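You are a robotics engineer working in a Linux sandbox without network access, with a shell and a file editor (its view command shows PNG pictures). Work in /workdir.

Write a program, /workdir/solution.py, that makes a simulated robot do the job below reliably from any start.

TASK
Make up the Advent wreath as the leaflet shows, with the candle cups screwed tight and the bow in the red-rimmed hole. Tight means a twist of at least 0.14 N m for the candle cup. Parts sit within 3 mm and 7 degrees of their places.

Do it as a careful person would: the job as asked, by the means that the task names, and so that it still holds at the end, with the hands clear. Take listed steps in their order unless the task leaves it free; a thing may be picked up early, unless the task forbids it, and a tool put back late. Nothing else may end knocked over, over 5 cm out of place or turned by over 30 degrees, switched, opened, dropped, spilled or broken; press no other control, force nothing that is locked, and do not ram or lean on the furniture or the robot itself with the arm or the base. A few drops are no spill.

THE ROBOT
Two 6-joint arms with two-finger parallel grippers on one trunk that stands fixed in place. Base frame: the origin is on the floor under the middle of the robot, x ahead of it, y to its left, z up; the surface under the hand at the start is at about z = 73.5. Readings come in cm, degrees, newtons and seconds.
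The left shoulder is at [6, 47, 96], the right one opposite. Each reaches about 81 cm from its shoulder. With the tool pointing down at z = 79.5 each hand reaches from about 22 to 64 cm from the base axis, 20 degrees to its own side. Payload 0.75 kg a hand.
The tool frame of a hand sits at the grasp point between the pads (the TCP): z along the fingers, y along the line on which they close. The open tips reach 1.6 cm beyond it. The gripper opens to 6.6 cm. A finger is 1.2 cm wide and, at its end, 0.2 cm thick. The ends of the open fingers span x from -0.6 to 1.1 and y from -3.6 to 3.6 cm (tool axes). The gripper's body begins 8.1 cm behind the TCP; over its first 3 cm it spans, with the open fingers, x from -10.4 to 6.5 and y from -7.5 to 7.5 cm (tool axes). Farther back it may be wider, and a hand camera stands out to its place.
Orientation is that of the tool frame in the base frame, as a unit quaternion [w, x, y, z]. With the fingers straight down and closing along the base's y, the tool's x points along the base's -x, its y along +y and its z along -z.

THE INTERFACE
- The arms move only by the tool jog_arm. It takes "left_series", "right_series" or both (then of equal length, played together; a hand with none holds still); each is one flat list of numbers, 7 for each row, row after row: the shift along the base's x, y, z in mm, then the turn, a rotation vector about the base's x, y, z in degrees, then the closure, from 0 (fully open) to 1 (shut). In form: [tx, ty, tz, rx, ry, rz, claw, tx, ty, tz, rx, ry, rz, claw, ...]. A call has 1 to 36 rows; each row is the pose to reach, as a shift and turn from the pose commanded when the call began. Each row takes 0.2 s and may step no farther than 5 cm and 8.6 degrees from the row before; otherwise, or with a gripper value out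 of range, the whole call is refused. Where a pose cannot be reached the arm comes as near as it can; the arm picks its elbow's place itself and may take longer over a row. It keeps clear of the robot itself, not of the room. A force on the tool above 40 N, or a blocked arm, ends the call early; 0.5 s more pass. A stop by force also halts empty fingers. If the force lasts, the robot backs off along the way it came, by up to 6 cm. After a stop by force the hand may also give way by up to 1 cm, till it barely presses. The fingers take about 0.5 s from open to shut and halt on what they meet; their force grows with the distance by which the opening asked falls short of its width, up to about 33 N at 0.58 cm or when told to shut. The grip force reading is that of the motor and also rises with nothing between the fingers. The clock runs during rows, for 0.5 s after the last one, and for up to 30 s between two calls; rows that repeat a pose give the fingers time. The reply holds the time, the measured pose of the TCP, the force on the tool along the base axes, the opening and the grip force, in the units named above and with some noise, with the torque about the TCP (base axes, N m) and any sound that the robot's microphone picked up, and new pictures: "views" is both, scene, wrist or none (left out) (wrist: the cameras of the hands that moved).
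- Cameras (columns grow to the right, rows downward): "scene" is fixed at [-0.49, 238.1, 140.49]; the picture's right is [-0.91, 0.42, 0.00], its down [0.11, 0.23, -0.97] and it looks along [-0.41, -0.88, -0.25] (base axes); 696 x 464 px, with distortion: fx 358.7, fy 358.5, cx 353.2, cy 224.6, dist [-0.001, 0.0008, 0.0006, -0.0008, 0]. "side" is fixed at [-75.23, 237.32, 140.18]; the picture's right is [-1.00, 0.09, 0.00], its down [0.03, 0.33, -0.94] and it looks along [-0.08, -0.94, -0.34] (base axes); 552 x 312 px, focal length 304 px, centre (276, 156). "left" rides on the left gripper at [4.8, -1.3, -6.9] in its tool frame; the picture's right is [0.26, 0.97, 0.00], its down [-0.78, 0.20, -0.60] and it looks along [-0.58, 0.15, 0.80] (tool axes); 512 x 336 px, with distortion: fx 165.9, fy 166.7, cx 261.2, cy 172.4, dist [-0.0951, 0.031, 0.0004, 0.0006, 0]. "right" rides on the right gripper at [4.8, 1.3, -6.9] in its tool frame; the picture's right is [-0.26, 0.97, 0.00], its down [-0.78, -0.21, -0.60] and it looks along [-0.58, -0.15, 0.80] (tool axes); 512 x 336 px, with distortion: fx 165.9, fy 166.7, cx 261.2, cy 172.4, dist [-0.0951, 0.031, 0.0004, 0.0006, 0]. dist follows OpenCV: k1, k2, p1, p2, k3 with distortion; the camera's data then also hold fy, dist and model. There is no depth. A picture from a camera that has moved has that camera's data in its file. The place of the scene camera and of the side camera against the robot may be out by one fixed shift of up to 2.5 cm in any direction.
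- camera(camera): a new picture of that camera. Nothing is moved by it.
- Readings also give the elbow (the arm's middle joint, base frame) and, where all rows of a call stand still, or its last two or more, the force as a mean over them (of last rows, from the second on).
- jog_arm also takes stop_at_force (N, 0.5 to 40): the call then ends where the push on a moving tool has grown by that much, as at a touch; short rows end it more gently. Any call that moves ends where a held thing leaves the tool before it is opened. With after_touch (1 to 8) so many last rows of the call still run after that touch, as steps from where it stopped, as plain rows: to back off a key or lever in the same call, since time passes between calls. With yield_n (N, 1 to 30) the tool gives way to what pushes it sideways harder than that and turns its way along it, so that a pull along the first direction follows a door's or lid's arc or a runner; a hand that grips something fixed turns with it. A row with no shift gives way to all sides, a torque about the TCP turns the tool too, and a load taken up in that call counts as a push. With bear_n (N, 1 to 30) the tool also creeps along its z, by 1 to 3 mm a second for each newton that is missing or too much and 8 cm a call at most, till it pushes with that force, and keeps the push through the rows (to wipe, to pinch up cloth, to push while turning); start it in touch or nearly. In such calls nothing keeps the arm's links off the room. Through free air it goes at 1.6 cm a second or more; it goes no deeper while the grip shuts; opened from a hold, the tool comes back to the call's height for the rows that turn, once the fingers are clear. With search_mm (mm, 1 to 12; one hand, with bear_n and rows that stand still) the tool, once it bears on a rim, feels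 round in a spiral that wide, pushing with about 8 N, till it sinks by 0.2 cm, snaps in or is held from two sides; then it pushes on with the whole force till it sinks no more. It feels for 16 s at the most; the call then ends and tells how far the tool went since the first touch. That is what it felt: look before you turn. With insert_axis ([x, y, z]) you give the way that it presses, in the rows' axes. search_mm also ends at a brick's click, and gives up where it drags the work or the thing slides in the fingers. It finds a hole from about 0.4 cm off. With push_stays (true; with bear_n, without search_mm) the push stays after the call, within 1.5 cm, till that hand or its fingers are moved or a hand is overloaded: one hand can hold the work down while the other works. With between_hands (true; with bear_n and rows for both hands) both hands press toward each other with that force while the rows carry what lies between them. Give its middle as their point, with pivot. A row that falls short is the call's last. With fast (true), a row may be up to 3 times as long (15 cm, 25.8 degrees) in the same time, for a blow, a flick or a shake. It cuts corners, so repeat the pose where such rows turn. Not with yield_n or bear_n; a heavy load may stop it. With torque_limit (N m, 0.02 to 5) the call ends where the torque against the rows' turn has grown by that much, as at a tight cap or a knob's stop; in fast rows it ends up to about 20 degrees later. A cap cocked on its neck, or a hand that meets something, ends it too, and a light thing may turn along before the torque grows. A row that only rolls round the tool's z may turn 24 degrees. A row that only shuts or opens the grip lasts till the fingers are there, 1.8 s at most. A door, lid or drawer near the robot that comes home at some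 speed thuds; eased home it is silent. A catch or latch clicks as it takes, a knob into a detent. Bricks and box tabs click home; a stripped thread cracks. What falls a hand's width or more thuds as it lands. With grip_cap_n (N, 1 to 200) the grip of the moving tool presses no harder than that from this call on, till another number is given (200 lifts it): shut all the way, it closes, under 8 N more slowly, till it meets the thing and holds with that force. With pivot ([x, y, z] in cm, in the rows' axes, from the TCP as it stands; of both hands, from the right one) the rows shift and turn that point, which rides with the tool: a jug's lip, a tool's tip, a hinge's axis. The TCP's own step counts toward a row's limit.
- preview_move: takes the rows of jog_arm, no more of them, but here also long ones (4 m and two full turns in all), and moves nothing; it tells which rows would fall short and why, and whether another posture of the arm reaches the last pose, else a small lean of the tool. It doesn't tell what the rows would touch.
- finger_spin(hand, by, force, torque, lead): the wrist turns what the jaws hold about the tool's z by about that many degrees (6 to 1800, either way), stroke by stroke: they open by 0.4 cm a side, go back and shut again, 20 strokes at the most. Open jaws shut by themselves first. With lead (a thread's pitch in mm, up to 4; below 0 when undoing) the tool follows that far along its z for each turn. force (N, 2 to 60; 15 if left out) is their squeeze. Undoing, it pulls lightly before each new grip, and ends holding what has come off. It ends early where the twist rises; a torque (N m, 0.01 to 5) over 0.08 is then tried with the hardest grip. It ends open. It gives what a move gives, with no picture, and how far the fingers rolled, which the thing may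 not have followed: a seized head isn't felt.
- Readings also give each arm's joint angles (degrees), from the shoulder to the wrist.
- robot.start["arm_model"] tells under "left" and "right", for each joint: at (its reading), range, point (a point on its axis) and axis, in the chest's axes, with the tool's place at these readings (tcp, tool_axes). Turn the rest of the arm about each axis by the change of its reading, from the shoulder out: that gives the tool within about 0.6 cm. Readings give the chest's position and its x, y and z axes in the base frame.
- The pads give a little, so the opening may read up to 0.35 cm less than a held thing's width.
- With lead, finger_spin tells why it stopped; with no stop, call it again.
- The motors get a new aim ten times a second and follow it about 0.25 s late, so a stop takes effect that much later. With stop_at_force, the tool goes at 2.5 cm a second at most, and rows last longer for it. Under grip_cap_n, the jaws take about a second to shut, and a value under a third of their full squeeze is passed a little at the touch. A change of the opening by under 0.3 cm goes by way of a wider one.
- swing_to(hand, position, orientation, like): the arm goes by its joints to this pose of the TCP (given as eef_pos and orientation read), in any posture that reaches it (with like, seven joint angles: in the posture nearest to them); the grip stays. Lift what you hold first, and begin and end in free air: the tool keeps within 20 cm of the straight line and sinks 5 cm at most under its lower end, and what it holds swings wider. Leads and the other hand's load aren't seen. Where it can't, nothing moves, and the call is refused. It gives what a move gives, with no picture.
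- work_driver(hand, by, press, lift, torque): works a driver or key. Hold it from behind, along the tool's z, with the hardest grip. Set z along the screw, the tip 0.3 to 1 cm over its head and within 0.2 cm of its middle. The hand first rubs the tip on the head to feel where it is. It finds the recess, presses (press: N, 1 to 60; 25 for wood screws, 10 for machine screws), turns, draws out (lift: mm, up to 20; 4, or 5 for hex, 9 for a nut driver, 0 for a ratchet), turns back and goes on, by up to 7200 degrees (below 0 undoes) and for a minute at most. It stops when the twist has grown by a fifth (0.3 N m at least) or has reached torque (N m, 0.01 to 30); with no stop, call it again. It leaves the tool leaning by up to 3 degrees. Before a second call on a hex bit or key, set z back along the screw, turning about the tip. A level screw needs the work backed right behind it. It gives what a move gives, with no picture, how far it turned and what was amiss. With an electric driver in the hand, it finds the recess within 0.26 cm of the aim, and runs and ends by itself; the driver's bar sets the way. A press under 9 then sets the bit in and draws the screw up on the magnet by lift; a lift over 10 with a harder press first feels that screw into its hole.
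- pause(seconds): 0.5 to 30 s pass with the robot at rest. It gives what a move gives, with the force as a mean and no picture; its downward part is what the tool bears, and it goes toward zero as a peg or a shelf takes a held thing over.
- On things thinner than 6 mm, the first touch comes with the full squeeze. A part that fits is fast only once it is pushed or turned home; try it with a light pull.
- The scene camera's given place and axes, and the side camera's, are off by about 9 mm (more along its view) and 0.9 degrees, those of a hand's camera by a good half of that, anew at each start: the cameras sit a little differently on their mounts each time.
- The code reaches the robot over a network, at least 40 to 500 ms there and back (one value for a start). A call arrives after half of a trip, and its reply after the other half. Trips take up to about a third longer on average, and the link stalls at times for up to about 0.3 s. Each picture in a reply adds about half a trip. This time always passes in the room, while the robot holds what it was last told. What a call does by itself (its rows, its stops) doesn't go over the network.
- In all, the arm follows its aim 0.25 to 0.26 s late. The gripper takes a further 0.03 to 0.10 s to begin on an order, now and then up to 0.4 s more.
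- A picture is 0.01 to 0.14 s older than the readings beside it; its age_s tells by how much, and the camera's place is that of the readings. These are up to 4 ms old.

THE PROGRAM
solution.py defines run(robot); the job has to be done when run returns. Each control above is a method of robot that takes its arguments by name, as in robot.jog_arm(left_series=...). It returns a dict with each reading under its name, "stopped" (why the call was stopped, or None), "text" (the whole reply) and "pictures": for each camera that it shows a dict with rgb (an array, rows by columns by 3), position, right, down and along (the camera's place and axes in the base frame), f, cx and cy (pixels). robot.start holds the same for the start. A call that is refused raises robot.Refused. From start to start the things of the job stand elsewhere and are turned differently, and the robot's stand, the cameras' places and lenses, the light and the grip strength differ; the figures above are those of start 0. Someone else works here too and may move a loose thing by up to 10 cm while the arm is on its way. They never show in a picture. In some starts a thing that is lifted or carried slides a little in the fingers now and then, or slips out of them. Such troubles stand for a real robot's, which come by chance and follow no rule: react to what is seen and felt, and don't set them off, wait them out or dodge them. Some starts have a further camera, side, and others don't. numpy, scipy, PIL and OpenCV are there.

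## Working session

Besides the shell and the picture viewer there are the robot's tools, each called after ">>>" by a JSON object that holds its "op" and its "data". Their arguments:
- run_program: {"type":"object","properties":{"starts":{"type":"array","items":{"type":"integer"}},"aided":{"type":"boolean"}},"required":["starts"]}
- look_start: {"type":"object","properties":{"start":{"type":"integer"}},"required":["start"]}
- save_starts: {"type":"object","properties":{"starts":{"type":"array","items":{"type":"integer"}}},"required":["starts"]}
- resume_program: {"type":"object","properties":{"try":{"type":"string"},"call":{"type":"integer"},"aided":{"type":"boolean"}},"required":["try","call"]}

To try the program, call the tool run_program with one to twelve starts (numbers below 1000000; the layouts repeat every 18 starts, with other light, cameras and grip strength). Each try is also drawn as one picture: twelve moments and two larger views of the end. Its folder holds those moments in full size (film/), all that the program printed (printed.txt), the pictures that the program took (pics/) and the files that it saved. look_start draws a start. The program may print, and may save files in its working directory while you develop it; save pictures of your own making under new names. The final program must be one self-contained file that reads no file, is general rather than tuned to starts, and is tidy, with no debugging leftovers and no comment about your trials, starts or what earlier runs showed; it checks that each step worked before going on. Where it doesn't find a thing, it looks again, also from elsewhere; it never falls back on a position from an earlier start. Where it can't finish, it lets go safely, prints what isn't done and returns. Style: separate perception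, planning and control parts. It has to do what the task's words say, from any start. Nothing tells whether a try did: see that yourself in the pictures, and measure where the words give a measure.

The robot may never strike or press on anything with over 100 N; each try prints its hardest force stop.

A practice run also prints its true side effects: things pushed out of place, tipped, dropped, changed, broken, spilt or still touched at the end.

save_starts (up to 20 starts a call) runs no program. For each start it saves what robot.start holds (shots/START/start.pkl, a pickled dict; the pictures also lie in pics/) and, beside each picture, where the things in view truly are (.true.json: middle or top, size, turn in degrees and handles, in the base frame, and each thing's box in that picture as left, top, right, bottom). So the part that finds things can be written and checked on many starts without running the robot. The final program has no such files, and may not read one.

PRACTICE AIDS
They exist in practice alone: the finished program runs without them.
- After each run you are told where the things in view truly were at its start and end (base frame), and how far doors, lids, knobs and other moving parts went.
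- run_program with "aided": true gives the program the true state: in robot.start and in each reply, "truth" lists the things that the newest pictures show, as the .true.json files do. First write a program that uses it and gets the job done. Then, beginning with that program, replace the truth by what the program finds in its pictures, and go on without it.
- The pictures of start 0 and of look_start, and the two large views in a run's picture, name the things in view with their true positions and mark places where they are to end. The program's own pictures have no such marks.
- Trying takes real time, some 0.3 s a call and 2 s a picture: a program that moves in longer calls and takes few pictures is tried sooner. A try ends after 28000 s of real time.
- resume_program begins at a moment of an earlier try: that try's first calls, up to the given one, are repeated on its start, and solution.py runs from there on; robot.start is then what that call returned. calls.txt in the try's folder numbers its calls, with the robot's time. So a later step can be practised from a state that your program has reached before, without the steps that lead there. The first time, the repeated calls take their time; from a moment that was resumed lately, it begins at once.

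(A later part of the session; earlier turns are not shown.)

```bash
cd /workdir; cat src/50_planning.py
```

```text
# ======================================================================
# Planning: grips, viewpoints and routes
# ======================================================================

OPEN = 6.6
# For each kind: heights to grip at, leans of the hand that show the camera its foot (the best first), the grip's
# force, the tilt at which it rests on the board, and how far it goes into its place.
Handling = collections.namedtuple("Handling", "heights leans squeeze rest depth")
PICK_LEANS = (45, 52, 38, 60, 67)
CANDLE_LEANS = (45, 35, 25, 55, 65)
HANDLING = {
    "cup": Handling((2.05, 2.25, 2.45), (0, 10, -10, 18, -18, 26, -26), 40, 0, 0.75),
    "bow": Handling((3.1,), PICK_LEANS, 40, 48, 2.2),
    "cone": Handling((3.55,), PICK_LEANS, 40, 93, 2.2),
    "gold": Handling((4.22,), PICK_LEANS, 20, 71, 2.2),
    "red": Handling((4.22,), PICK_LEANS, 20, 71, 2.2),
    "purple": Handling((5.5, 7, 8.5, 10), CANDLE_LEANS, 20, 0, 2.2),
    "pink": Handling((5.5, 7, 8.5, 10), CANDLE_LEANS, 20, 0, 2.2),
}
CAMERA = np.array([4.8, 0.0, -6.9])
CUP_PAD = np.array([0.12, 0.0, 1.0])
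CUP_BOSS = 0.15
SWING_GAP = 4.8
STAND_OFF = 4.5
Move = collections.namedtuple("Move", "cost side part grip pose goal")


def width_of(kind):
    shape = SHAPES[kind]
    return 2 * float(shape.radius(HANDLING[kind].heights[0] - shape.middle))


def opening(kind):
    return min(round(width_of(kind) + 1.1, 1), OPEN)


def way_out(axes):
    """The direction in which open fingers leave what lies between them."""
    return unit(UP - axes[..., 1] * axes[..., 2, 1, None] - axes[..., 2])


def lookout(kind, axes):
    """Where a part's foot waits, counted from its mouth, so that its own hand's camera sees that."""
    return 1.4 * UP - 2.0 * unit(axes[..., 0] * [1, 1, 0]) * (kind == "cup")


@functools.cache
def grips_for(kind, seating, upended=False):
    """Ways to hold a part, as its pose in the tool frame, and a cost for each."""
    shape, handling = SHAPES[kind], HANDLING[kind]
    points, radii = hand_spheres(round(width_of(kind) + 0.7, 1))
    grips, costs = [], []
    leans = handling.leans if seating else range(120, 246, 5) if upended else range(-120, 121, 15)
    heights = (CUP_BOSS,) if upended and kind == "cup" else handling.heights
    pads = [CUP_PAD] if kind == "cup" else [(0.15, 0, back) for back in (0, 0.45, 0.9)]
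    skews = (0,) if seating else (0, 25, -25, 45, -45) if kind in BAUBLES else (0, 15, -15) if kind in PICKS else (0,)
    for lean, aside, height, pad in itertools.product(leans, skews, heights, pads):
        axis = about_y(lean) @ about(0, aside) @ -UP
        grip = Part(kind, pad + (shape.middle - height) * axis, axis)
        sight = grip.foot - 2 * axis - CAMERA
        if np.all(grip.distance(points) > radii - 0.1) and (not seating or sight[0] < 0.08 * sight[2]):
            grips.append(grip)
            costs.append(1.5 * (pad[2] - pads[0][2]) ** 2 + (height - heights[0]) / (1 if kind == "cup" else 6)
                         + seating * abs(lean - leans[0]) / (10 if kind == "cup" else 40)
                         + abs(aside) / (40 if kind in BAUBLES else 8))
    return grips, np.array(costs)


class Planner:
    """Chooses hand poses that the arms reach in a good posture and clear of everything."""

    SPINS = np.arange(0, 360, 15)

    def __init__(self, arms, world):
        self.arms, self.world = arms, world
        self.leeway = 0.15
        self.alone = False
        self.shunned = []

    def body(self, side, q, gap, held=None):
        """Spheres round an arm, its hand and what that holds, for many postures."""
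        places, axes, joints, _ = self.arms.kinematics[side].chain(q)
        centres, radii = hand_spheres(round(gap, 1))
        if held is not None:
            centres, radii = (np.concatenate(pair) for pair in zip((centres, radii), held.spheres()))
        shares = np.linspace(0.2, 1, 5)[:, None]
        links = [joints[:, None, i] + shares * (joints[:, None, i + 1] - joints[:, None, i]) for i in (1, 2)]
        points = np.concatenate([places[:, None] + centres @ np.swapaxes(axes, 1, 2), *links], axis=1)
        return points, np.r_[radii, [5.0] * 5, [4.0] * 5]

    def arm_distance(self, side, points):
        """From an arm as it stands."""
        (theirs,), radii = self.body(side, self.arms.joints(side)[None], self.arms.gap(side), self.arms.held[side])
        distance = np.full(len(points), 50.0)
        near = np.all((points > theirs.min(axis=0) - 12) & (points < theirs.max(axis=0) + 12), axis=1)
        if near.any():
            distance[near] = (cdist(points[near], theirs) - radii).min(axis=1)
        return distance

    def clearance(self, side, q, gap, held=None, without=(), give=0.0):
        points, radii = self.body(side, q, gap, held)
        flat = points.reshape(-1, 3)
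        distance = self.world.distance(flat, without, give)
        if not self.alone:
            for sinking in (0, 4) if self.arms.held[other(side)] is not None else (0,):
                distance = np.minimum(distance, self.arm_distance(other(side), flat + sinking * UP) - 1.0)
        return (distance.reshape(len(q), -1) - radii).min(axis=1)

    def posture(self, side, q, margin=9.0):
        """A cost that keeps the arm from its limits and from a straight elbow or wrist."""
        cost = (1.5 * ramp(q[..., 2], 50, 24) + ramp(q[..., 2], 135, 160) + 1.5 * ramp(q[..., 4], 40, 18)
                + np.abs(q[..., 3]) / 120 + ramp(np.abs(q[..., 5]), 140, 175))
        allowed = (q[..., 2] > 24) & (q[..., 2] < 160) & (q[..., 4] > 18)
        return np.where(allowed & self.arms.kinematics[side].allows(q, margin), cost, np.inf)

    def joints(self, side, places, axes):
        return self.arms.kinematics[side].solutions(places, axes)[0]

    def work_cost(self, side, places, axes, gap, without):
        """Cost of many poses for taking or leaving a part, with the ways in and out."""
        back = way_out(axes)
        shifts = 0, 1.5 * back, STAND_OFF * back, 2.5 * UP, 5 * UP
        stations = [self.joints(side, places + shift, axes) for shift in shifts]
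        postures = np.array([self.posture(side, q) for q in stations])
        cost = np.where((axes[:, 2, 2] < -0.2) & np.isfinite(postures).all(axis=0), postures[0], np.inf)
        for place, turned in self.shunned:
            cost += 3 * ramp(norm(places - place), 7, 4) * ramp(np.sum(axes * turned, axis=(1, 2)), 2.3, 2.9)
        room = np.full(len(cost), 0.8)
        for q in stations:
            live = np.flatnonzero(np.isfinite(cost) & (room > -self.leeway))
            if len(live):
                room[live] = np.minimum(room[live], self.clearance(side, q[live], gap, None, without, 0.25))
        return np.where(room > -self.leeway, cost + 4 * (0.8 - room) ** 2, np.inf)

    def best_poses(self, side, part, grips, without=(), watch=None, like=None):
        """For each grip, the cost, place and axes of the best hand pose round a part; the camera may have to see a
        point, and the axes to stay like given ones."""
        own = frame(np.array([grip.axis for grip in grips]), [0.0, 1.0, 0.0])
        spins = self.SPINS if like is None else self.SPINS / 2 - 90
        start = frame(part.axis, None if like is None else like[:, 1])
        axes = ((start @ about_z(spins)) @ np.swapaxes(own, 1, 2)[:, None]).reshape(-1, 3, 3)
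        places = part.centre - apply(axes, np.repeat([grip.centre for grip in grips], len(spins), axis=0))
        cost = self.work_cost(side, places, axes, opening(part.kind), without)
        if like is not None:
            cost += np.tile(np.abs(spins) / 20 + 0.5 * (spins != 0), len(grips))
        elif watch is not None and part.kind == "cup":
            free = np.isfinite(cost).reshape(len(grips), -1)
            sweep = sum(np.cumprod([np.roll(free, way * step, axis=1) for step in (1, 2, 3)], axis=0).sum(axis=0)
                        for way in (1, -1))
            cost += 5 * ramp(sweep.ravel(), 6, 2)
        live = np.flatnonzero(np.isfinite(cost))
        if watch is not None and len(live):
            raised = places[live] + (HANDLING[part.kind].depth + 0.5) * UP
            elbows = self.joints(side, places[live], axes[live])[:, 2]
            waiting = self.posture(side, self.joints(side, raised + lookout(part.kind, axes[live]), axes[live]), 6)
            cost[live] += (6 * ramp(self.sight_room(raised + axes[live] @ CAMERA, watch), 0.6, 0.0)
                           + 6 * ramp(elbows, 44, 30) + np.where(np.isfinite(waiting), 0, np.inf))
        best = np.argmin(cost.reshape(len(grips), -1), axis=1) + len(spins) * np.arange(len(grips))
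        return cost[best], places[best], axes[best]

    def sight_room(self, cameras, target, arm=None, without=()):
        """How far the lines from cameras to a target stay from everything."""
        steps = np.linspace(2.2, norm(cameras - target), 12).T
        points = (target + steps[..., None] * unit(cameras - target)[:, None]).reshape(-1, 3)
        room = self.world.distance(points, without)
        if arm is not None:
            room = np.minimum(room, self.arm_distance(arm, points))
        return room.reshape(len(cameras), -1).min(axis=1)

    def seating(self, side, site, grips, like=None):
        """Best poses in which a hand leaves a part at its site."""
        kind = grips[0].kind
        seat = self.world.seat(site, kind)
        mouth = seat.foot + HANDLING[kind].depth * UP
        return self.best_poses(side, seat.moved(0.6 * (kind in PICKS) * UP, np.eye(3)), grips, (), mouth, like)

    def sweep(self, side, cup, pivot, axes):
        """Between which turns about a cup's axis a hand best works, with its pads on a pivot."""
        spins = np.arange(-180, 181, 5)
        turned = about_z(spins) @ axes
        q = self.joints(side, pivot - turned @ CUP_PAD, turned)
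        cost = np.minimum(self.posture(side, q), self.posture(side, q, 4) + 2)
        cost[:-1][np.abs(np.diff(q, axis=0)).max(axis=1) > 25] = np.inf
        live = np.flatnonzero(np.isfinite(cost))
        cost[live[self.clearance(side, q[live], SWING_GAP, None, (cup,)) < 0]] = np.inf
        cost[spins == 0] = min(cost[spins == 0], 2)
        runs, _ = ndimage.label(np.isfinite(cost))
        usable = np.flatnonzero(runs == runs[spins == 0])
        count = min(len(usable), 27)
        first = np.argmin(np.convolve(cost[usable] + np.abs(spins[usable]) / 200, np.ones(count), "valid"))
        return spins[usable[first]], spins[usable[first + count - 1]]

    def carry(self, side, part, grips, costs, goal=None):
        """The best move that takes a part with one of some grips, each with its further cost."""
        usable = np.flatnonzero(np.isfinite(costs))
        if not len(usable):
            return Move(np.inf, side, part, None, None, goal)
        cost, places, axes = self.best_poses(side, part, [grips[index] for index in usable], (part,))
        best = np.argmin(cost + costs[usable])
        return Move(cost[best] + costs[usable[best]], side, part, grips[usable[best]], (places[best], axes[best]), goal)

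    def rests(self, part, tilt):
        """Poses on the board, in or beside the wreath, in which a part may be put down for a new grip."""
        spots = [(0, 0), (-3, 0), (0, 3.5), (0, -3.5), (3, 0), (-13, 15), (-13, -15), (-3, 21), (-3, -21)]
        for spot, azimuth in itertools.product(spots, range(0, 360, 45) if tilt else [0]):
            axis = heading(azimuth) * np.sin(tilt * RAD) + UP * np.cos(tilt * RAD)
            rest = Part(part.kind, [*(self.world.centre[:2] + spot), self.world.board + part.shape.depth(axis)], axis)
            points, radii = rest.spheres()
            points[:, 2] = self.world.board + 2.4
            if np.all(self.world.distance(points, (part,)) > np.minimum(radii + 1.0, 2.3)):
                yield rest

    def next_move(self, site, parts):
        """The best move of one of some parts to a site or, if none gets there, to where it can be gripped anew.
        What lies upside down is first set on its side."""
        grips, costs = grips_for(parts[0].kind, True)
        at_site = {side: costs + self.seating(side, site, grips)[0] for side in SIDES}

        def direct(part):
            return min((self.carry(side, part, grips, at_site[side]) for side in SIDES), key=lambda move: move.cost)

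        best = min(map(direct, parts), key=lambda move: move.cost)
        if best.cost < (3.5 if parts[0].kind == "cup" else 8):
            return best
        upended = all(part.tilt > 135 for part in parts)
        any_grips, any_costs = grips_for(parts[0].kind, False, upended)
        takes = [(side, part, *self.best_poses(side, part, any_grips, (part,))) for side in SIDES for part in parts]
        takes = sorted(takes, key=lambda take: np.min(take[2] + any_costs))[:3]
        onward = [(direct(rest).cost, rest) for rest in self.rests(parts[0], HANDLING[parts[0].kind].rest)]
        if upended:
            onward += [(tilt / 1.5, rest) for tilt in (65, 72, 80, 90, 105) for rest in self.rests(parts[0], tilt)
                       if tilt < 75 or norm(rest.centre - self.world.centre) > RING]
        onward = [(further + norm(rest.centre - self.world.centre) / 15, rest) for further, rest in onward]
        for further, rest in sorted(onward, key=lambda pair: pair[0]):
            for side, part, cost, places, axes in takes:
                usable = np.flatnonzero(further + 2.5 + cost + any_costs < best.cost)
                if len(usable):
                    total = further + 2.5 + (cost + any_costs)[usable] + self.best_poses(
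                        side, rest, [any_grips[index] for index in usable], (part,))[0]
                    index = usable[np.argmin(total)]
                    if total.min() < best.cost:
                        best = Move(total.min(), side, part, any_grips[index], (places[index], axes[index]), rest)
        return best if np.isfinite(best.cost) else None

    def regrip(self, cup):
        """The best move that grips a cup where it stands on its stud."""
        grips, costs = grips_for("cup", True)
        moves = []
        for side in SIDES:
            cost, places, axes = self.best_poses(side, cup, grips, (cup,), cup.centre + 3 * UP)
            best = np.argmin(cost + costs)
            moves.append(Move((cost + costs)[best], side, cup, grips[best], (places[best], axes[best]), None))
        best = min(moves, key=lambda move: move.cost)
        return best if np.isfinite(best.cost) else None

    def somewhere(self, side):
        """The handiest rest for what a hand holds, even one in which it won't stay."""
        held = self.arms.held[side].moved(*self.arms.pose(side))
        rests = list(self.rests(held, HANDLING[held.kind].rest))
        rests += [Part(held.kind, np.r_[rest.centre[:2], self.world.board + held.shape.depth(held.axis)], held.axis)
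                  for rest in rests[::8]]
        costs = [self.best_poses(side, rest.moved(0.8 * UP, np.eye(3)), [self.arms.held[side]])[0][0]
                 + norm(rest.centre - self.world.centre) / 15 + abs(rest.tilt - HANDLING[held.kind].rest) / 10
                 for rest in rests]
        return rests[np.argmin(costs)] if rests else None

    def outlooks(self, side, targets, sights, distances):
        """Postures, at random, whose camera sees targets from given directions clear of the fingers, with costs."""
        count = len(sights)
        ahead = -np.tan(RANDOM.uniform(6, 18, count) * RAD)
        rays = unit(np.c_[ahead, RANDOM.uniform(-0.3, 0.3, count), np.ones(count)])
        axes = frame(-sights, scatter(1, count)) @ np.swapaxes(frame(rays), 1, 2)
        cameras = targets + sights * distances[:, None]
        q = self.joints(side, cameras - axes @ self.arms.calibration.mount(side)[0], axes)
        cost = self.posture(side, q) + np.abs(q - self.arms.joints(side)).max(axis=1) / 150
        live = np.flatnonzero(np.isfinite(cost))
        if len(live):
            room = self.clearance(side, q[live], self.arms.coming_gap(side))
            cost[live] = np.where(room > 0.8, cost[live] + ramp(room, 2, 0.8), np.inf)
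        return q, cameras, axes, np.nan_to_num(cost, nan=np.inf, posinf=np.inf)

    def vantage(self, side, target, distance, dislike, without=()):
        """The route to where a hand sees a target; dislike gives a cost to each direction from the target."""
        sights = unit(scatter(1, 20000))
        sights = sights[sights[:, 2] > 0.25]
        sights = sights[RANDOM.choice(np.argsort(dislike(sights))[:len(sights) // 2], 7000)]
        distances = distance * RANDOM.uniform(1, 1.7, len(sights))
        q, cameras, _, cost = self.outlooks(side, target, sights, distances)
        cost = 0.5 * cost + dislike(sights) + 4 * (distances / distance - 1)
        live = np.argsort(cost)[:600]
        cost = cost[live] + 8 * ramp(self.sight_room(cameras[live], target, other(side), without), 0.7, 0.0)
        for room in np.repeat([1.5, 1.0, 0.7], 5):
            best = q[live[np.argmin(cost)]]
            route = self.try_route(side, best, room) if np.isfinite(cost.min()) else None
            if route is not None:
                return route
            cost[norm(q[live] - best) < 40] = np.inf
        return None

    def survey_pose(self, side, like, points, need, earlier):
        """The posture whose view, like a given one, adds most to earlier ones of what needs seeing; and how much."""
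        count = 3000
        targets = points[RANDOM.choice(len(points), count, p=need / need.sum())] + scatter([6, 6, 0], count)
        sights = unit(UP + scatter([0.45, 0.45, 0], count))
        q, cameras, axes, cost = self.outlooks(side, targets, sights, RANDOM.uniform(20, 30, count))
        live = np.argsort(cost)[:900]
        shown, sights = showing(like, points, cameras[live] - axes[live] @ CAMERA, axes[live])
        gain = np.nan_to_num(np.minimum(shown * novelty(sights, earlier), need).sum(axis=1) / (1 + 0.1 * cost[live]))
        return q[live[gain.argmax()]], gain.max()

    def escape(self, side):
        """A short shift that takes a hand away from whatever it is near; what it holds goes straight up."""
        (place, axes), held = self.arms.pose(side), self.arms.held[side]
        ways = [way_out(axes), UP, -axes[:, 2], unit(self.arms.kinematics[side].shoulder - place + 30 * UP)]

        def room(way):
            q = self.joints(side, place + np.outer([1.5, 3, STAND_OFF], way), axes)
            if np.isnan(q).any():
                return -np.inf
            return np.minimum(self.clearance(side, q, self.arms.gap(side), held), 0.5).sum()

        return STAND_OFF * (UP if held is not None and np.isfinite(room(UP)) else max(ways, key=room))

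    def room_below(self, side):
        """How far a hand can go straight down with what it holds."""
        place, axes = self.arms.pose(side)
        q = self.joints(side, place - np.outer(np.arange(0.5, 30, 0.5), UP), axes)
        room = self.clearance(side, np.nan_to_num(q), self.arms.gap(side), self.arms.held[side])
        return 0.5 * np.cumprod(self.arms.kinematics[side].allows(q) & (room > 0)).sum()

    def route(self, side, goal):
        """Postures between which an arm moves straight in its joints to reach a goal untouched, or None."""
        routes = (self.try_route(side, goal, room) for room in (1.5, 1.5, 1.0, 0.7, 0.5))
        return next((route for route in routes if route is not None), None)

    def try_route(self, side, goal, room=1.5):
        """A route over some postures drawn at random, which leaves so much room except near its ends."""
        arm, gap, held = self.arms.kinematics[side], self.arms.coming_gap(side), self.arms.held[side]
        ends = np.array([self.arms.joints(side), goal])
        places, axes = arm.forward(ends)
        ways = UP, -axes[..., 2], unit(arm.shoulder - places + 30 * UP)
        lifted = np.vstack([self.joints(side, places + length * way, axes) for way in ways for length in (4, 8, 14)])
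        shares = RANDOM.uniform(0, 1, (60, 1))
        detours = RANDOM.normal([0, -12, 0, 0, 0, 0], [12, 12, 15, 10, 15, 10], (60, 6))
        between = ends[0] + shares * (ends[1] - ends[0]) + detours
        nodes = np.vstack([lifted, between])
        nodes = np.vstack([ends, nodes[np.isfinite(self.posture(side, nodes))]])
        rooms = self.clearance(side, nodes, gap, held)

        def free(a, b):
            swept = np.abs(nodes[a] - nodes[b]) @ [1, 1, 0.8, 0.3, 0.4, 0.2]
            path = np.linspace(nodes[a], nodes[b], 3 + int(swept / 1.2))
            from_ends = norm(arm.forward(path)[0][:, None] - places)
            return np.all(self.clearance(side, path, gap, held) > np.minimum(
                room, (rooms[:2] - 0.25 + 0.25 * from_ends).min(axis=1)))

        lengths = 15 + norm((nodes[:, None] - nodes) * [1, 1, 1, 0.4, 0.5, 0.3])
        cramped = 2 + np.flatnonzero(rooms[2:] < room - 0.5)
        lengths[cramped] = lengths[:, cramped] = 0
        checked = set()
        for _ in range(400):
            distance, towards = dijkstra(lengths, indices=1, return_predecessors=True)
            if not np.isfinite(distance[0]):
                break
            way = [0]
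            while way[-1] != 1:
                way.append(towards[way[-1]])
            for a, b in zip(way, way[1:]):
                if (a, b) not in checked and not free(a, b):
                    lengths[a, b] = lengths[b, a] = 0
                    break
                checked.add((a, b))
            else:
                return nodes[way[1:]]
        return None
```

```bash
cd /workdir; sed -n 1,330p src/70_task.py
```

```text
# ======================================================================
# The job
# ======================================================================

TABLE = 73.5
# The leaflet's steps in their order, as sites and the parts that go there; far sites come before near ones.
STEPS = [(8, "cup"), (5, "cup"), (12, "cup"), (1, "cup"), (0, "bow"),
         (9, "cone"), (11, "cone"), (4, "cone"), (2, "cone"), (7, "gold"), (6, "gold"), (10, "red"), (3, "red"),
         (8, "purple"), (5, "purple"), (12, "pink"), (1, "purple")]
KIT = collections.Counter(kind for _, kind in STEPS)
OUTWARD = {"left": 1, "right": -1}
# Poses of the left hand for calibrating, counted from the wreath's middle: x, y, z, azimuth, lean and roll.
GLANCES = [(-5, 8, 20.5, 0, 0, 0), (-5, 8, 18.5, -110, 0, 0), (-7, 3, 15.5, 45, 0, 0), (-10, 4, 12.5, -30, 20, 0),
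           (-2, -1, 14.5, -50, 28, 0), (-6, 14, 16.5, 0, 0, -25), (-12, 14, 17.5, 0, 0, 18)]


class Job:
    def __init__(self, robot):
        self.kinematics = {side: Kinematics(robot.start, side) for side in SIDES}
        self.calibration = Calibration(self.kinematics, TABLE)
        self.arms = Arms(robot, self.kinematics, self.calibration)
        # A fit or a plan that breaks down on poor data is a trouble like any other.
        self.troubles = Trouble, robot.Refused, ArithmeticError, LookupError, ValueError, cv2.error
        self.homes = {side: self.kinematics[side].inverse([28, 36 * OUTWARD[side], TABLE + 29], tool_axes(0))
                      for side in SIDES}
        self.world = self.planner = None
        self.optics, self.open_views = {}, {}
        self.attempted = self.lost = None
        self.troubles_in_a_row, self.spinning, self.turned = 0, False, 0.0

    # ---- Getting about

    def travel(self, side, route, picture=False):
        """Go through the postures of a route."""
        if route is None:
            raise Trouble("no way to move the %s arm" % side)
        pace = 1.0 if self.arms.held[side] is None else 0.7
        for leg, posture in enumerate(route, 1):
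            last = leg == len(route)
            if not self.arms.follow(side, [posture], pace, settle=2 * last, picture=picture and last):
                raise Trouble(self.arms.reply["stopped"])
        trace("    travel", side, len(route), route[-1].round(), (self.arms.joints(side) - route[-1]).round(1))  # dev
        (place, axes), (wanted, wanted_axes) = self.arms.pose(side), self.kinematics[side].forward(route[-1])
        if norm(place - wanted) > 2.5 or norm(turn_vector(axes @ wanted_axes.T)) > 8:
            raise Trouble("the %s arm fell short" % side)
        self.check_grip(side)

    def reach(self, side, place, axes, picture=False):
        goal = self.planner.joints(side, place, axes)
        if np.isnan(goal).any():
            raise Trouble("out of reach")
        self.travel(side, self.planner.route(side, goal), picture)

    def slide(self, side, shift, pace=0.4, **options):
        if not self.arms.slide(side, shift, pace, **options):
            raise Trouble(self.arms.reply["stopped"] or "out of reach")
        self.check_grip(side)

    def park(self, side):
        if np.abs(self.arms.joints(side) - self.homes[side]).max() > 5:
            self.travel(side, self.planner.route(side, self.homes[side]))

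    def check_grip(self, side):
        if self.arms.slipped(side):
            raise Trouble("the %s slipped out" % self.arms.held[side].kind)

    # ---- Looking

    def seen(self, views):
        """Views with their material maps, and with the other hand's fingers masked unless behind what it holds."""
        for side, view in views.items():
            (place, axes), holds = self.arms.pose(other(side)), self.arms.held[other(side)] is not None
            signs = [sign for sign in (1, -1) if not holds or sign * (view.place - place) @ axes[:, 1] > -1]
            views[side] = covered(prepared(view, self.optics[side]),
                                  finger_hulls(place, axes, self.arms.gap(other(side)), signs))
        return views

    def look_from(self, side, route):
        self.travel(side, route, picture=True)
        return self.seen(self.arms.views())[side]

    def calibrate(self):
        """Find the wreath, and learn each arm's errors by looking at its marks from many sides."""
        arms, calibration = self.arms, self.calibration
        views = list(arms.views().values())
        for view in views:
            calibration.observe(view)

        def glance(side, place, axes):
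            """Look from a pose, or from as near to it as the arm gets with its elbow bent."""
            nearer = unit((self.kinematics[side].shoulder - place) * [1, 1, 0])
            postures = (self.kinematics[side].inverse(place + back * nearer, axes) for back in range(14))
            posture = next((q for q in postures if q is not None and q[2] > 35), None)
            if posture is not None and arms.follow(side, [posture], settle=2, picture=True):
                views.append(arms.views()[side])
                calibration.observe(views[-1])

        for side, out in OUTWARD.items():
            arms.follow(other(side), [self.homes[other(side)]])
            arms.claw[side] = 0.6
            for x, y, azimuth in itertools.product((34, 40), (5, -8, 18), (0, -50)):
                if not calibration.found:
                    glance(side, [x, out * y, TABLE + 30], tool_axes(out * azimuth))
            for x, y, z, azimuth, lean, roll in GLANCES:
                if calibration.found:
                    glance(side, calibration.values[:3] + [x, out * y, z],
                           about_z(out * azimuth) @ about(0, out * roll) @ tool_axes(0, lean))
        arms.follow("right", [self.homes["right"]])
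        if not calibration.found:
            raise Trouble("the wreath is not to be seen")
        self.world = World(calibration)
        self.planner = Planner(arms, self.world)
        middle = self.world.centre - World.RIM * UP
        self.optics = {side: optics_of([view for view in views if view.side == side], middle) for side in SIDES}
        views = [prepared(calibration.locate(view), self.optics[view.side]) for view in views]
        self.open_views = {view.side: view for view in views[:2]}
        return views

    def scan(self, views, centre=None, radius=0.0):
        """Add to some views till they show the table, or what lies round a centre, and all that looks like an unknown
        part from several sides."""
        world, views = self.world, list(views)
        sides = [side for side in SIDES if self.arms.held[side] is None]
        points = world.level(1.5)[::12, ::12].reshape(-1, 3)
        reaches = np.array([norm((points - self.kinematics[side].shoulder)[:, :2]) for side in sides])
        wanted = (reaches.min(axis=0) < 74) & (world.fixed_distance(points + 4 * UP) > -2.5)
        if centre is not None:
            wanted &= norm((points - centre)[:, :2]) < radius
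        for index, side in enumerate(sides):
            mine = points[wanted & (reaches.argmin(axis=0) == index)]
            for _ in range(20 * (len(mine) > 3)):
                earlier, need = [], 1.3 + (2.7 * hints(views, world, mine) if views else np.zeros(len(mine)))
                for view in views:
                    shown, sights = showing(view, mine)
                    need = np.maximum(need - (shown * novelty(sights, earlier))[0], 0)
                    earlier += [(shown, sights)] * bool(shown.any())
                if need.sum() < 4:
                    break
                try:
                    self.park(other(side))
                    self.arms.claw[side] = 0.0
                    posture, gain = self.planner.survey_pose(side, self.open_views[side], mine, need, earlier)
                    trace("    scan", side, round(need.sum()), round(gain), len(mine))  # dev
                    if gain < 3 + 0.012 * len(mine):
                        break
                    views.append(self.look_from(side, self.planner.route(side, posture)))
                except self.troubles:
                    trace("  SCAN TROUBLE", _tb.format_exc()[-300:])  # dev
                    self.back_away(side)
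        return views

    def missing(self):
        known = self.world.parts() + [held for held in self.arms.held.values() if held is not None]
        return KIT - collections.Counter(part.kind for part in known)

    def survey(self, views):
        """Map the table and find all the parts."""
        world = self.world
        views = self.scan(views)
        world.map_leaflet(views)
        world.loose = detect(views, world, KIT)
        trace("survey0", len(views), self.missing(), keep=(views, copy.deepcopy(world)))  # dev
        if self.missing():
            views += self.search()
        world.map_ground(views)
        trace("survey", len(views), self.missing(), keep=(views, copy.deepcopy(world)))  # dev

    def search(self, centre=None, radius=14.0):
        """Look afresh for the parts that aren't accounted for, round a centre or everywhere. Returns the views."""
        world, views = self.world, self.scan([], centre, radius)
        if views:
            near = [part for part in world.loose if centre is None or norm(part.centre - centre) < radius]
            recheck(views, world, near)
            views = self.scan(views, centre, radius)
            world.loose += detect(views, world, self.missing())
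        trace("search", centre, len(views), self.missing(), keep=(views, copy.deepcopy(self.world)))  # dev
        return views

    def inspect(self, side, part):
        """A loose part as two close views show it, or more if they leave doubt."""
        world, views = self.world, []
        rivals = [rival for rival in world.parts(part) if norm(rival.centre - part.centre) < 12]

        def dislike(sights):
            cost = ((angle_between(sights, UP) - (55 if part.kind in CANDLES else 38)) / 18) ** 2
            for view in views:
                cost += 4 * ramp(angle_between(sights, view.place - part.centre), 60, 15)
            for rival in rivals:
                centres, radii = rival.spheres()
                gaps = norm(np.cross(sights[:, None], centres - part.centre)) - radii - part.shape.width
                cost += 1.5 * ramp(gaps.min(axis=1), 0.7, -1)
            return cost

        self.park(other(side))
        self.arms.claw[side] = 0.4
        found = part
        while len(views) < 2 or len(views) < 4 and 0.1 < found.quality < 0.6:
            route = self.planner.vantage(side, found.centre, 13 + part.shape.middle, dislike, (part,))
            views.append(self.look_from(side, route))
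            if len(views) > 1:
                if world.on_wreath(part.centre):
                    self.track(without(views, [part]))
                found = fit_resting(part.kind, views, part.centre, world, rivals)
        trace("  inspect", part.kind, found.centre, found.centre - part.centre, round(found.tilt), round(found.quality, 2), keep=(views, found, part, rivals))  # dev
        world.loose.remove(part)
        if found.quality < 0.3 or any(rival.distance(found.centre) < 0 for rival in rivals):
            self.lost = part.centre
            raise Trouble("the %s is no longer there" % part.kind)
        world.loose.append(found)
        if norm(found.centre - part.centre) > 2:
            raise Trouble("the %s has moved" % part.kind)
        for rival in rivals:
            if rival in world.loose and norm(rival.centre - found.centre) < 8:
                better = fit_resting(rival.kind, views, rival.centre, world, world.parts(rival))
                trace("    rival", rival.kind, better.centre - rival.centre, round(rival.tilt), round(better.tilt), round(rival.quality, 2), round(better.quality, 2))  # dev
                if better.quality > max(0.5, 0.8 * rival.quality) and norm(better.centre - rival.centre) < 1.5:
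                    world.loose[world.loose.index(rival)] = better
        return found

    def track(self, views, slide=1.2, twist=4.0):
        """Follow the wreath, which slides on the board when it is worked on."""
        shift, turned = fit_wreath(views, self.world, slide, twist)
        self.world.centre, self.world.yaw = self.world.centre + shift, self.world.yaw + turned

    def find_wreath(self):
        """Measure anew where the wreath lies, however far it went."""
        views = self.scan([], self.world.centre, 24)
        if views:
            self.world.centre = ring_centre(views, self.world)
            self.track(views, 1.0, 30)
            self.track(views, 0.6, 4)
        trace("  wreath", self.world.centre, self.world.yaw, keep=(views, copy.deepcopy(self.world)))  # dev

    # ---- Taking and leaving parts

    def plan(self, planning, *arguments):
        """The best move by a way of planning, as if the idle arm were parked; with less room if there is no other."""
        self.planner.alone = True
        for self.planner.leeway in (0.15, 0.4, 0.7, 1.2):
            move = planning(*arguments)
            if move is not None:
                break
        self.planner.alone = False
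        return move

    def choose(self, site, kind):
        """The part to go on with, freshly measured: one that is on the wreath already, else the handiest. One that
        seems out of place on the wreath gets a second look before it is disturbed."""
        world = self.world

        def spare():
            return [part for part in world.loose if part.kind == kind and not any(
                world.sits(part, there) for there, its in STEPS if its == kind and there != site)]

        if not spare():
            self.search()
        parts = sorted(spare(), key=lambda part: norm(part.centre - world.site(site)))
        if not parts:
            raise Trouble("no %s to be found" % kind)
        first = [part for part in parts if world.on_wreath(part.centre)]
        move = None if first else self.plan(self.planner.next_move, site, parts)
        if move is not None:
            return self.inspect(move.side, move.part)
        part = (first or parts)[0]
        side = min(SIDES, key=lambda side: norm(self.kinematics[side].shoulder - part.centre))
        part = self.inspect(side, part)
        if first and not world.sits(part, site):
            part = self.inspect(side, part)
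        return part

    def grasp(self, move):
        """Close the fingers on a part, as planned."""
        if move is None:
            raise Trouble("the part is out of reach")
        arms, world = self.arms, self.world
        side, part, (place, axes) = move.side, move.part, move.pose
        trace("  move", side, round(move.cost, 1), self.planner.leeway, move.grip.centre, move.grip.axis, move.goal and move.goal.centre)  # dev
        self.park(other(side))
        self.attempted = move.pose
        arms.claw[side] = 1 - opening(part.kind) / OPEN
        self.reach(side, place + STAND_OFF * way_out(axes), axes, picture=True)
        view = among(self.seen(arms.views())[side], part.kind, part.centre, world.parts(part))
        shift, fits = offset_of(part, view, 0.7)
        trace("  pregrasp", shift, round(fits, 2), keep=([view], part.moved(shift, np.eye(3))))  # dev
        if fits < 0.15:
            raise Trouble("the %s has moved" % part.kind)
        place = place + shift * [1, 1, 0.5]
        for back in (1.8, 0.0):
            self.slide(side, place + back * way_out(axes) - arms.pose(side)[0], 0.3, learn=0.8 * (back > 0))
        trace("  at", arms.pose(side)[0] - place, arms.force(side))  # dev
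        miss = (arms.pose(side)[0] - place) @ axes
        if norm(miss) > 1.0:
            raise Trouble("the fingers can't get at the %s" % part.kind)
        arms.set_gap(side, 0, hold=3, grip_cap_n=HANDLING[part.kind].squeeze)
        trace("  gap", arms.gap(side), arms.reply[side + "_grasp_force"])  # dev
        if not 0.62 < arms.gap(side) / width_of(part.kind) < 1.2:
            raise Trouble("the fingers missed the %s" % part.kind)
        world.loose.remove(part)
        arms.held[side] = move.grip.moved(-miss * [1, 0, 1], np.eye(3))

    def let_go(self, side):
        """Open the fingers and draw them away."""
        arms = self.arms
        arms.ease(side)
        arms.set_gap(side, min(arms.gap(side) + 1.2, OPEN), hold=2)
        arms.resync(side)
        self.slide(side, STAND_OFF * way_out(arms.pose(side)[1]), 0.3)

    def hand_over(self, side, part):
        """Count what a hand holds as loose again, in a given pose."""
        self.arms.held[side] = None
        self.world.loose.append(part)
        return part

    def in_hand(self, side):
        """Look at the held part, and note how a pick has shifted. Returns how well the picture shows that part."""
        arms = self.arms
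        tool = arms.pose(side)
        views = list(self.seen(arms.look([side])).values())
        found = fit_held(arms.held[side].moved(*tool), views, tool, 0.6)
        trace("  in hand", found.within(*tool).centre - arms.held[side].centre, angle_between(found.within(*tool).axis, arms.held[side].axis), round(found.quality, 2), keep=(views, found))  # dev
        if found.quality > 0.3 and found.kind in PICKS:
            arms.held[side] = found.within(*tool)
        return found.quality

    def put_down(self, side, rest):
        """Set the held part on the board."""
        if rest is None:
```

```bash
cd /workdir; sed -n 330,620p src/70_task.py
```

```text
        if rest is None:
            raise Trouble("nowhere to put it down")
        self.in_hand(side)
        arms, held = self.arms, self.arms.held[side]
        for lift in (0.0, 0.4, 0.8, 1.5):
            (cost,), (place,), (axes,) = self.planner.best_poses(side, rest.moved(lift * UP, np.eye(3)), [held])
            if np.isfinite(cost):
                break
        else:
            raise Trouble("no way to put the %s down" % held.kind)
        self.attempted = place, axes
        self.reach(side, place + 4 * UP, axes)
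        self.slide(side, place + 0.9 * UP - arms.pose(side)[0], 0.3, learn=0)
        arms.lower(side, np.zeros(3), 2.2 + lift, 0.3)
        self.hand_over(side, Part(held.kind, np.r_[held.moved(*arms.pose(side)).centre[:2], rest.centre[2]], rest.axis))
        self.let_go(side)

    # ---- Fitting parts to the wreath

    def sightings(self, side, site, part):
        """Both hands' views, lined up on a site, and how far the site lies from where it was thought to be."""
        views = self.seen(self.arms.look(SIDES))
        own, far = views[side], views[other(side)]
        masked = without((own, far), [part], 0.12)
        self.track(masked)
        target = self.world.topmost(site)
        shifts, fits = zip(*(offset_of(target, view, 0.5) for view in masked))
        trace("    site", shifts[0], shifts[1], np.round(fits, 2), self.world.centre, self.world.yaw, keep=([own, far], target, part, shifts, self.arms.pose(side)))  # dev
        if min(fits) < 0.2:
            return None, None
        sight, far_sight = (unit(target.centre - view.place) for view in (own, far))
        across = np.vstack([basis(far_sight), UP])
        offset = shifts[0] + sight * np.linalg.lstsq(
            across @ sight[:, None], across @ (shifts[1] - shifts[0]) - [0, 0, shifts[1][2]], rcond=None)[0]
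        far.place = far.place + basis(far_sight).T @ basis(far_sight) @ (offset - shifts[1])
        return [own, far], offset

    def measure(self, side, site, likely, spread):
        """Measure the held part, from a likely pose in the hand, against its site. Returns the site's offset, as this
        hand's readings have it, or None if the site isn't seen."""
        arms = self.arms
        expected = likely.moved(*arms.pose(side))
        views, offset = self.sightings(side, site, expected)
        if views is None:
            return None
        rivals = self.world.parts()
        views = [among(view, expected.kind, expected.centre, rivals) for view in views]
        found = fit_held(expected, views, views[0].tool, spread)
        if found.quality < 0.4:
            found = max(found, fit_held(expected, views, views[0].tool, 1.5), key=lambda part: part.quality)
        trace("    held", "foot", found.foot - expected.foot, "tilt", round(found.tilt, 1), "q", round(found.quality, 2), "offset", offset, keep=(views, found))  # dev
        if found.quality < 0.2:
            raise Trouble("the %s sits askew in the fingers" % found.kind)
        arms.held[side] = found.within(*views[0].tool)
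        return offset

    def mouth(self, site, kind):
        return self.world.seat(site, kind).foot + HANDLING[kind].depth * UP

    def hover(self, side, site, offset, like=None):
        """Bring the held part upright over its site. Returns the plumb that lowers it from there."""
        held = self.arms.held[side]
        for self.planner.leeway in (0.15, 0.5):
            self.planner.alone = like is None
            (cost,), (place,), (axes,) = self.planner.seating(side, site, [held], like)
            self.planner.alone = False
            if np.isfinite(cost):
                self.attempted = place, axes
                foot = self.mouth(site, held.kind) + offset + lookout(held.kind, axes) + 0.6 * UP
                self.reach(side, foot - axes @ held.foot, axes)
                return Plumb(self.arms, side, axes)
        raise Trouble("the %s can't be put in as it is held" % held.kind)

    def watch(self, side, site):
        """Post the other hand where it sees the site and the held part's foot from a second side."""
        arms = self.arms
        target = self.mouth(site, arms.held[side].kind) + 0.5 * UP
        place, axes = arms.pose(side)
        own = azimuth_of(place + axes @ CAMERA - target)

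        def dislike(sights):
            return ((angle_between(sights, UP) - 58) / 11) ** 2 + 4 * np.cos((azimuth_of(sights) - own) * RAD) ** 2

        arms.claw[other(side)] = 0.9
        self.travel(other(side), self.planner.vantage(other(side), target, 14, dislike))

    def insert(self, side, site):
        """Put the held part into its site. Returns the mouth that it went into."""
        arms, grip, kind = self.arms, self.arms.held[side], self.arms.held[side].kind
        plumb, offset = self.hover(side, site, 0), 0
        self.watch(side, site)
        asides = itertools.cycle((0, 0.06, 0.11, -0.08, 0, 0.18, -0.16))
        spread, tolerance, unseen = 0.8, 3.0, 0
        for _ in range(16):
            plumb.rehearse(self.mouth(site, kind) + offset + lookout(kind, plumb.axes), 0.6)
            measured = self.measure(side, site, grip if kind == "cup" else arms.held[side], spread)
            if measured is None:
                unseen += 1
                if unseen > 2:
                    raise Trouble("the site is not to be seen")
                if unseen == 2:
                    self.slide(side, STAND_OFF * UP)
                    self.park(other(side))
                    self.find_wreath()
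                    self.park(other(side))
                    plumb, offset = self.hover(side, site, 0), 0
                self.watch(side, site)
                continue
            offset, spread = measured, 0.4
            if angle_between(plumb.axes @ arms.held[side].axis, UP) > tolerance:
                plumb, tolerance = self.hover(side, site, offset, plumb.axes), tolerance + 0.7
                continue
            mouth, tolerance = self.mouth(site, kind) + offset, 3.5
            if plumb.enter(mouth + next(asides) * frame(UP, plumb.axes[:, 1])[:, 0]):
                return mouth
        raise Trouble("the %s won't go in" % kind)

    def screw(self, side, cup, pivot):
        """Screw the gripped cup tight; the pads belong on a pivot on its axis."""
        axes = self.arms.pose(side)[1]
        self.park(other(side))
        span = self.planner.sweep(side, cup, pivot, axes)
        if span[1] - span[0] < 30:
            raise Trouble("no room to turn the cup")
        screwing = Screwing(self.arms, side, pivot, span, self.turned)
        trace("    span", screwing.ends, "lean", angle_between(axes[:, 2], -UP), screwing.miss(), self.arms.joints(side))  # dev
        try:
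            self.spinning = not screwing.tighten()
        finally:
            self.turned = screwing.turned
        if self.spinning:
            raise Trouble("the cup won't get tight")

    def confirm(self, site, part):
        """Look whether a part that was let go sits in its place."""
        world = self.world
        sides = [side for side in SIDES if norm(self.arms.pose(side)[0] - part.centre) < 22]
        views = list(self.seen(self.arms.look(sides)).values())
        self.track(without(views, [part]))
        found = fit_seated(world.seat(site, part.kind), views, world.parts(part))
        trace("  confirm", found.centre - world.seat(site, part.kind).centre, round(found.quality, 2), true_of(part.kind, part.centre), true_of("ring", part.centre), keep=(views, found))  # dev
        return found.quality > 0.3 and world.sits(found, site)

    # ---- The steps

    def advance(self, site, kind):
        """Make one move towards filling a site. Returns the part if it is in its place then."""
        arms, world = self.arms, self.world
        part = self.choose(site, kind)
        rides = self.spinning and part.centre[2] > world.seat(site, kind).centre[2] + 0.35
        threaded = self.turned > 360 and world.on_wreath(part.centre) and part.tilt < 10
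        in_place = (world.sits(part, site) or threaded) and not rides
        if in_place and kind != "cup":
            return part
        move = self.plan(self.planner.regrip, part) if in_place else self.plan(self.planner.next_move, site, [part])
        self.grasp(move)
        side, level, self.spinning = move.side, part.foot[2], False
        if not in_place:
            self.slide(side, 5 * UP, 0.25)
            if move.goal is not None:
                return self.put_down(side, move.goal)
            self.turned = 0.0
            level = self.insert(side, site)[2] - 0.5
        foot = arms.point(side, arms.held[side].foot)
        part = self.hand_over(side, world.seat(site, kind))
        if kind == "cup":
            self.screw(side, part, np.r_[foot[:2], level + (CUP_PAD - move.grip.foot) @ move.grip.axis])
        self.let_go(side)
        if self.confirm(site, part):
            return part
        self.find_wreath()
        part.centre = world.seat(site, kind).centre
        return None

    def back_away(self, side):
        """Free a hand from whatever it ran into."""
        arms = self.arms
        arms.resync(side)
        if arms.slipped(side):
            arms.held[side], self.lost = None, arms.pose(side)[0]
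        if arms.held[side] is None and arms.claw[side] == 1:
            arms.set_gap(side, min(arms.gap(side) + 1.2, OPEN), hold=2)
        if arms.pose(side)[0][2] < self.world.board + 20:
            arms.slide(side, self.planner.escape(side), 0.3)

    def abandon(self, side):
        """Take what finds no proper rest, or isn't the part any more, as far down as there is room for, to let it go
        there."""
        shift = -self.planner.room_below(side) * UP
        self.arms.held[side], self.lost = None, self.arms.pose(side)[0] + shift
        self.arms.slide(side, shift, 0.3)

    def recover(self):
        """After trouble: get both hands clear, put down what they hold, and look for what was lost."""
        if self.attempted is not None:
            self.planner.shunned.append(self.attempted)
        self.attempted = None
        for side in SIDES:
            holds = self.arms.held[side] is not None and not self.arms.slipped(side)
            if holds and (self.troubles_in_a_row > 3 or self.in_hand(side) < 0.05):
                self.abandon(side)
            self.back_away(side)
        for side in SIDES:
            if self.arms.held[side] is not None:
                self.park(other(side))
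                self.planner.leeway = 0.5
                self.put_down(side, self.planner.somewhere(side))
        if self.lost is not None:
            centre, self.lost = self.lost, None
            if self.world.on_wreath(centre):
                self.find_wreath()
            self.search(centre)
        self.troubles_in_a_row = 0

    def fill(self, site, kind):
        """Go on trying till a site holds its part."""
        self.planner.shunned, self.spinning, self.turned = [], False, 0.0
        for _ in range(16):
            try:
                if self.troubles_in_a_row:
                    self.recover()
                trace("STEP", site, kind)  # dev
                part = self.advance(site, kind)
            except self.troubles as trouble:
                trace("  TROUBLE", repr(trouble))  # dev
                print("Trying the %s again: %s" % (kind, trouble))
                self.troubles_in_a_row += 1
                continue
            if part is not None:
                self.world.loose.remove(part)
                self.world.seated.setdefault(site, []).append(kind)
                return

    def undone(self):
        return [(site, kind) for site, kind in STEPS if kind not in self.world.seated.get(site, ())]

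    def fill_all(self):
        for site, kind in self.undone():
            if kind not in CANDLES or self.world.seated.get(site):
                self.fill(site, kind)

    def look_over(self):
        """Look at the whole wreath; a part that isn't plainly in its place counts as loose again."""
        world = self.world
        views = self.scan([], world.centre, 16)
        self.track(views)
        for site in [site for site, kinds in world.seated.items() if kinds and kinds[-1] != "cup"]:
            kind = world.seated[site].pop()
            seat = world.seat(site, kind)
            found = fit_seated(seat, best_views(views, seat.centre) or views, world.parts())
            trace("  over", site, kind, found.centre - seat.centre, round(found.quality, 2))  # dev
            if found.quality > 0.2 and norm(found.centre - seat.centre) < 0.8:
                world.seated[site].append(kind)
            else:
                world.loose.append(seat)
        trace("looked over", self.undone(), keep=(views, copy.deepcopy(world)))  # dev

    def withdraw(self):
        """End with both hands empty and clear."""
        for _ in range(6):
            try:
                if self.troubles_in_a_row:
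                    self.lost = None
                    self.recover()
                for side in SIDES:
                    self.park(side)
                return
            except self.troubles:
                self.troubles_in_a_row += 1

    def make_up(self):
        try:
            self.survey(self.calibrate())
            self.fill_all()
            self.look_over()
            self.fill_all()
        except self.troubles as trouble:
            print("Stopped:", trouble)
            self.troubles_in_a_row += 1
        if self.world is None:
            print("Not done: the whole wreath")
            return
        self.withdraw()
        left = ["%s at %d degrees" % (kind, BEARINGS[site]) for site, kind in self.undone()]
        print("Not done: " + ", ".join(left) if left else "The wreath is made up.")


def run(robot):
    Job(robot).make_up()
```

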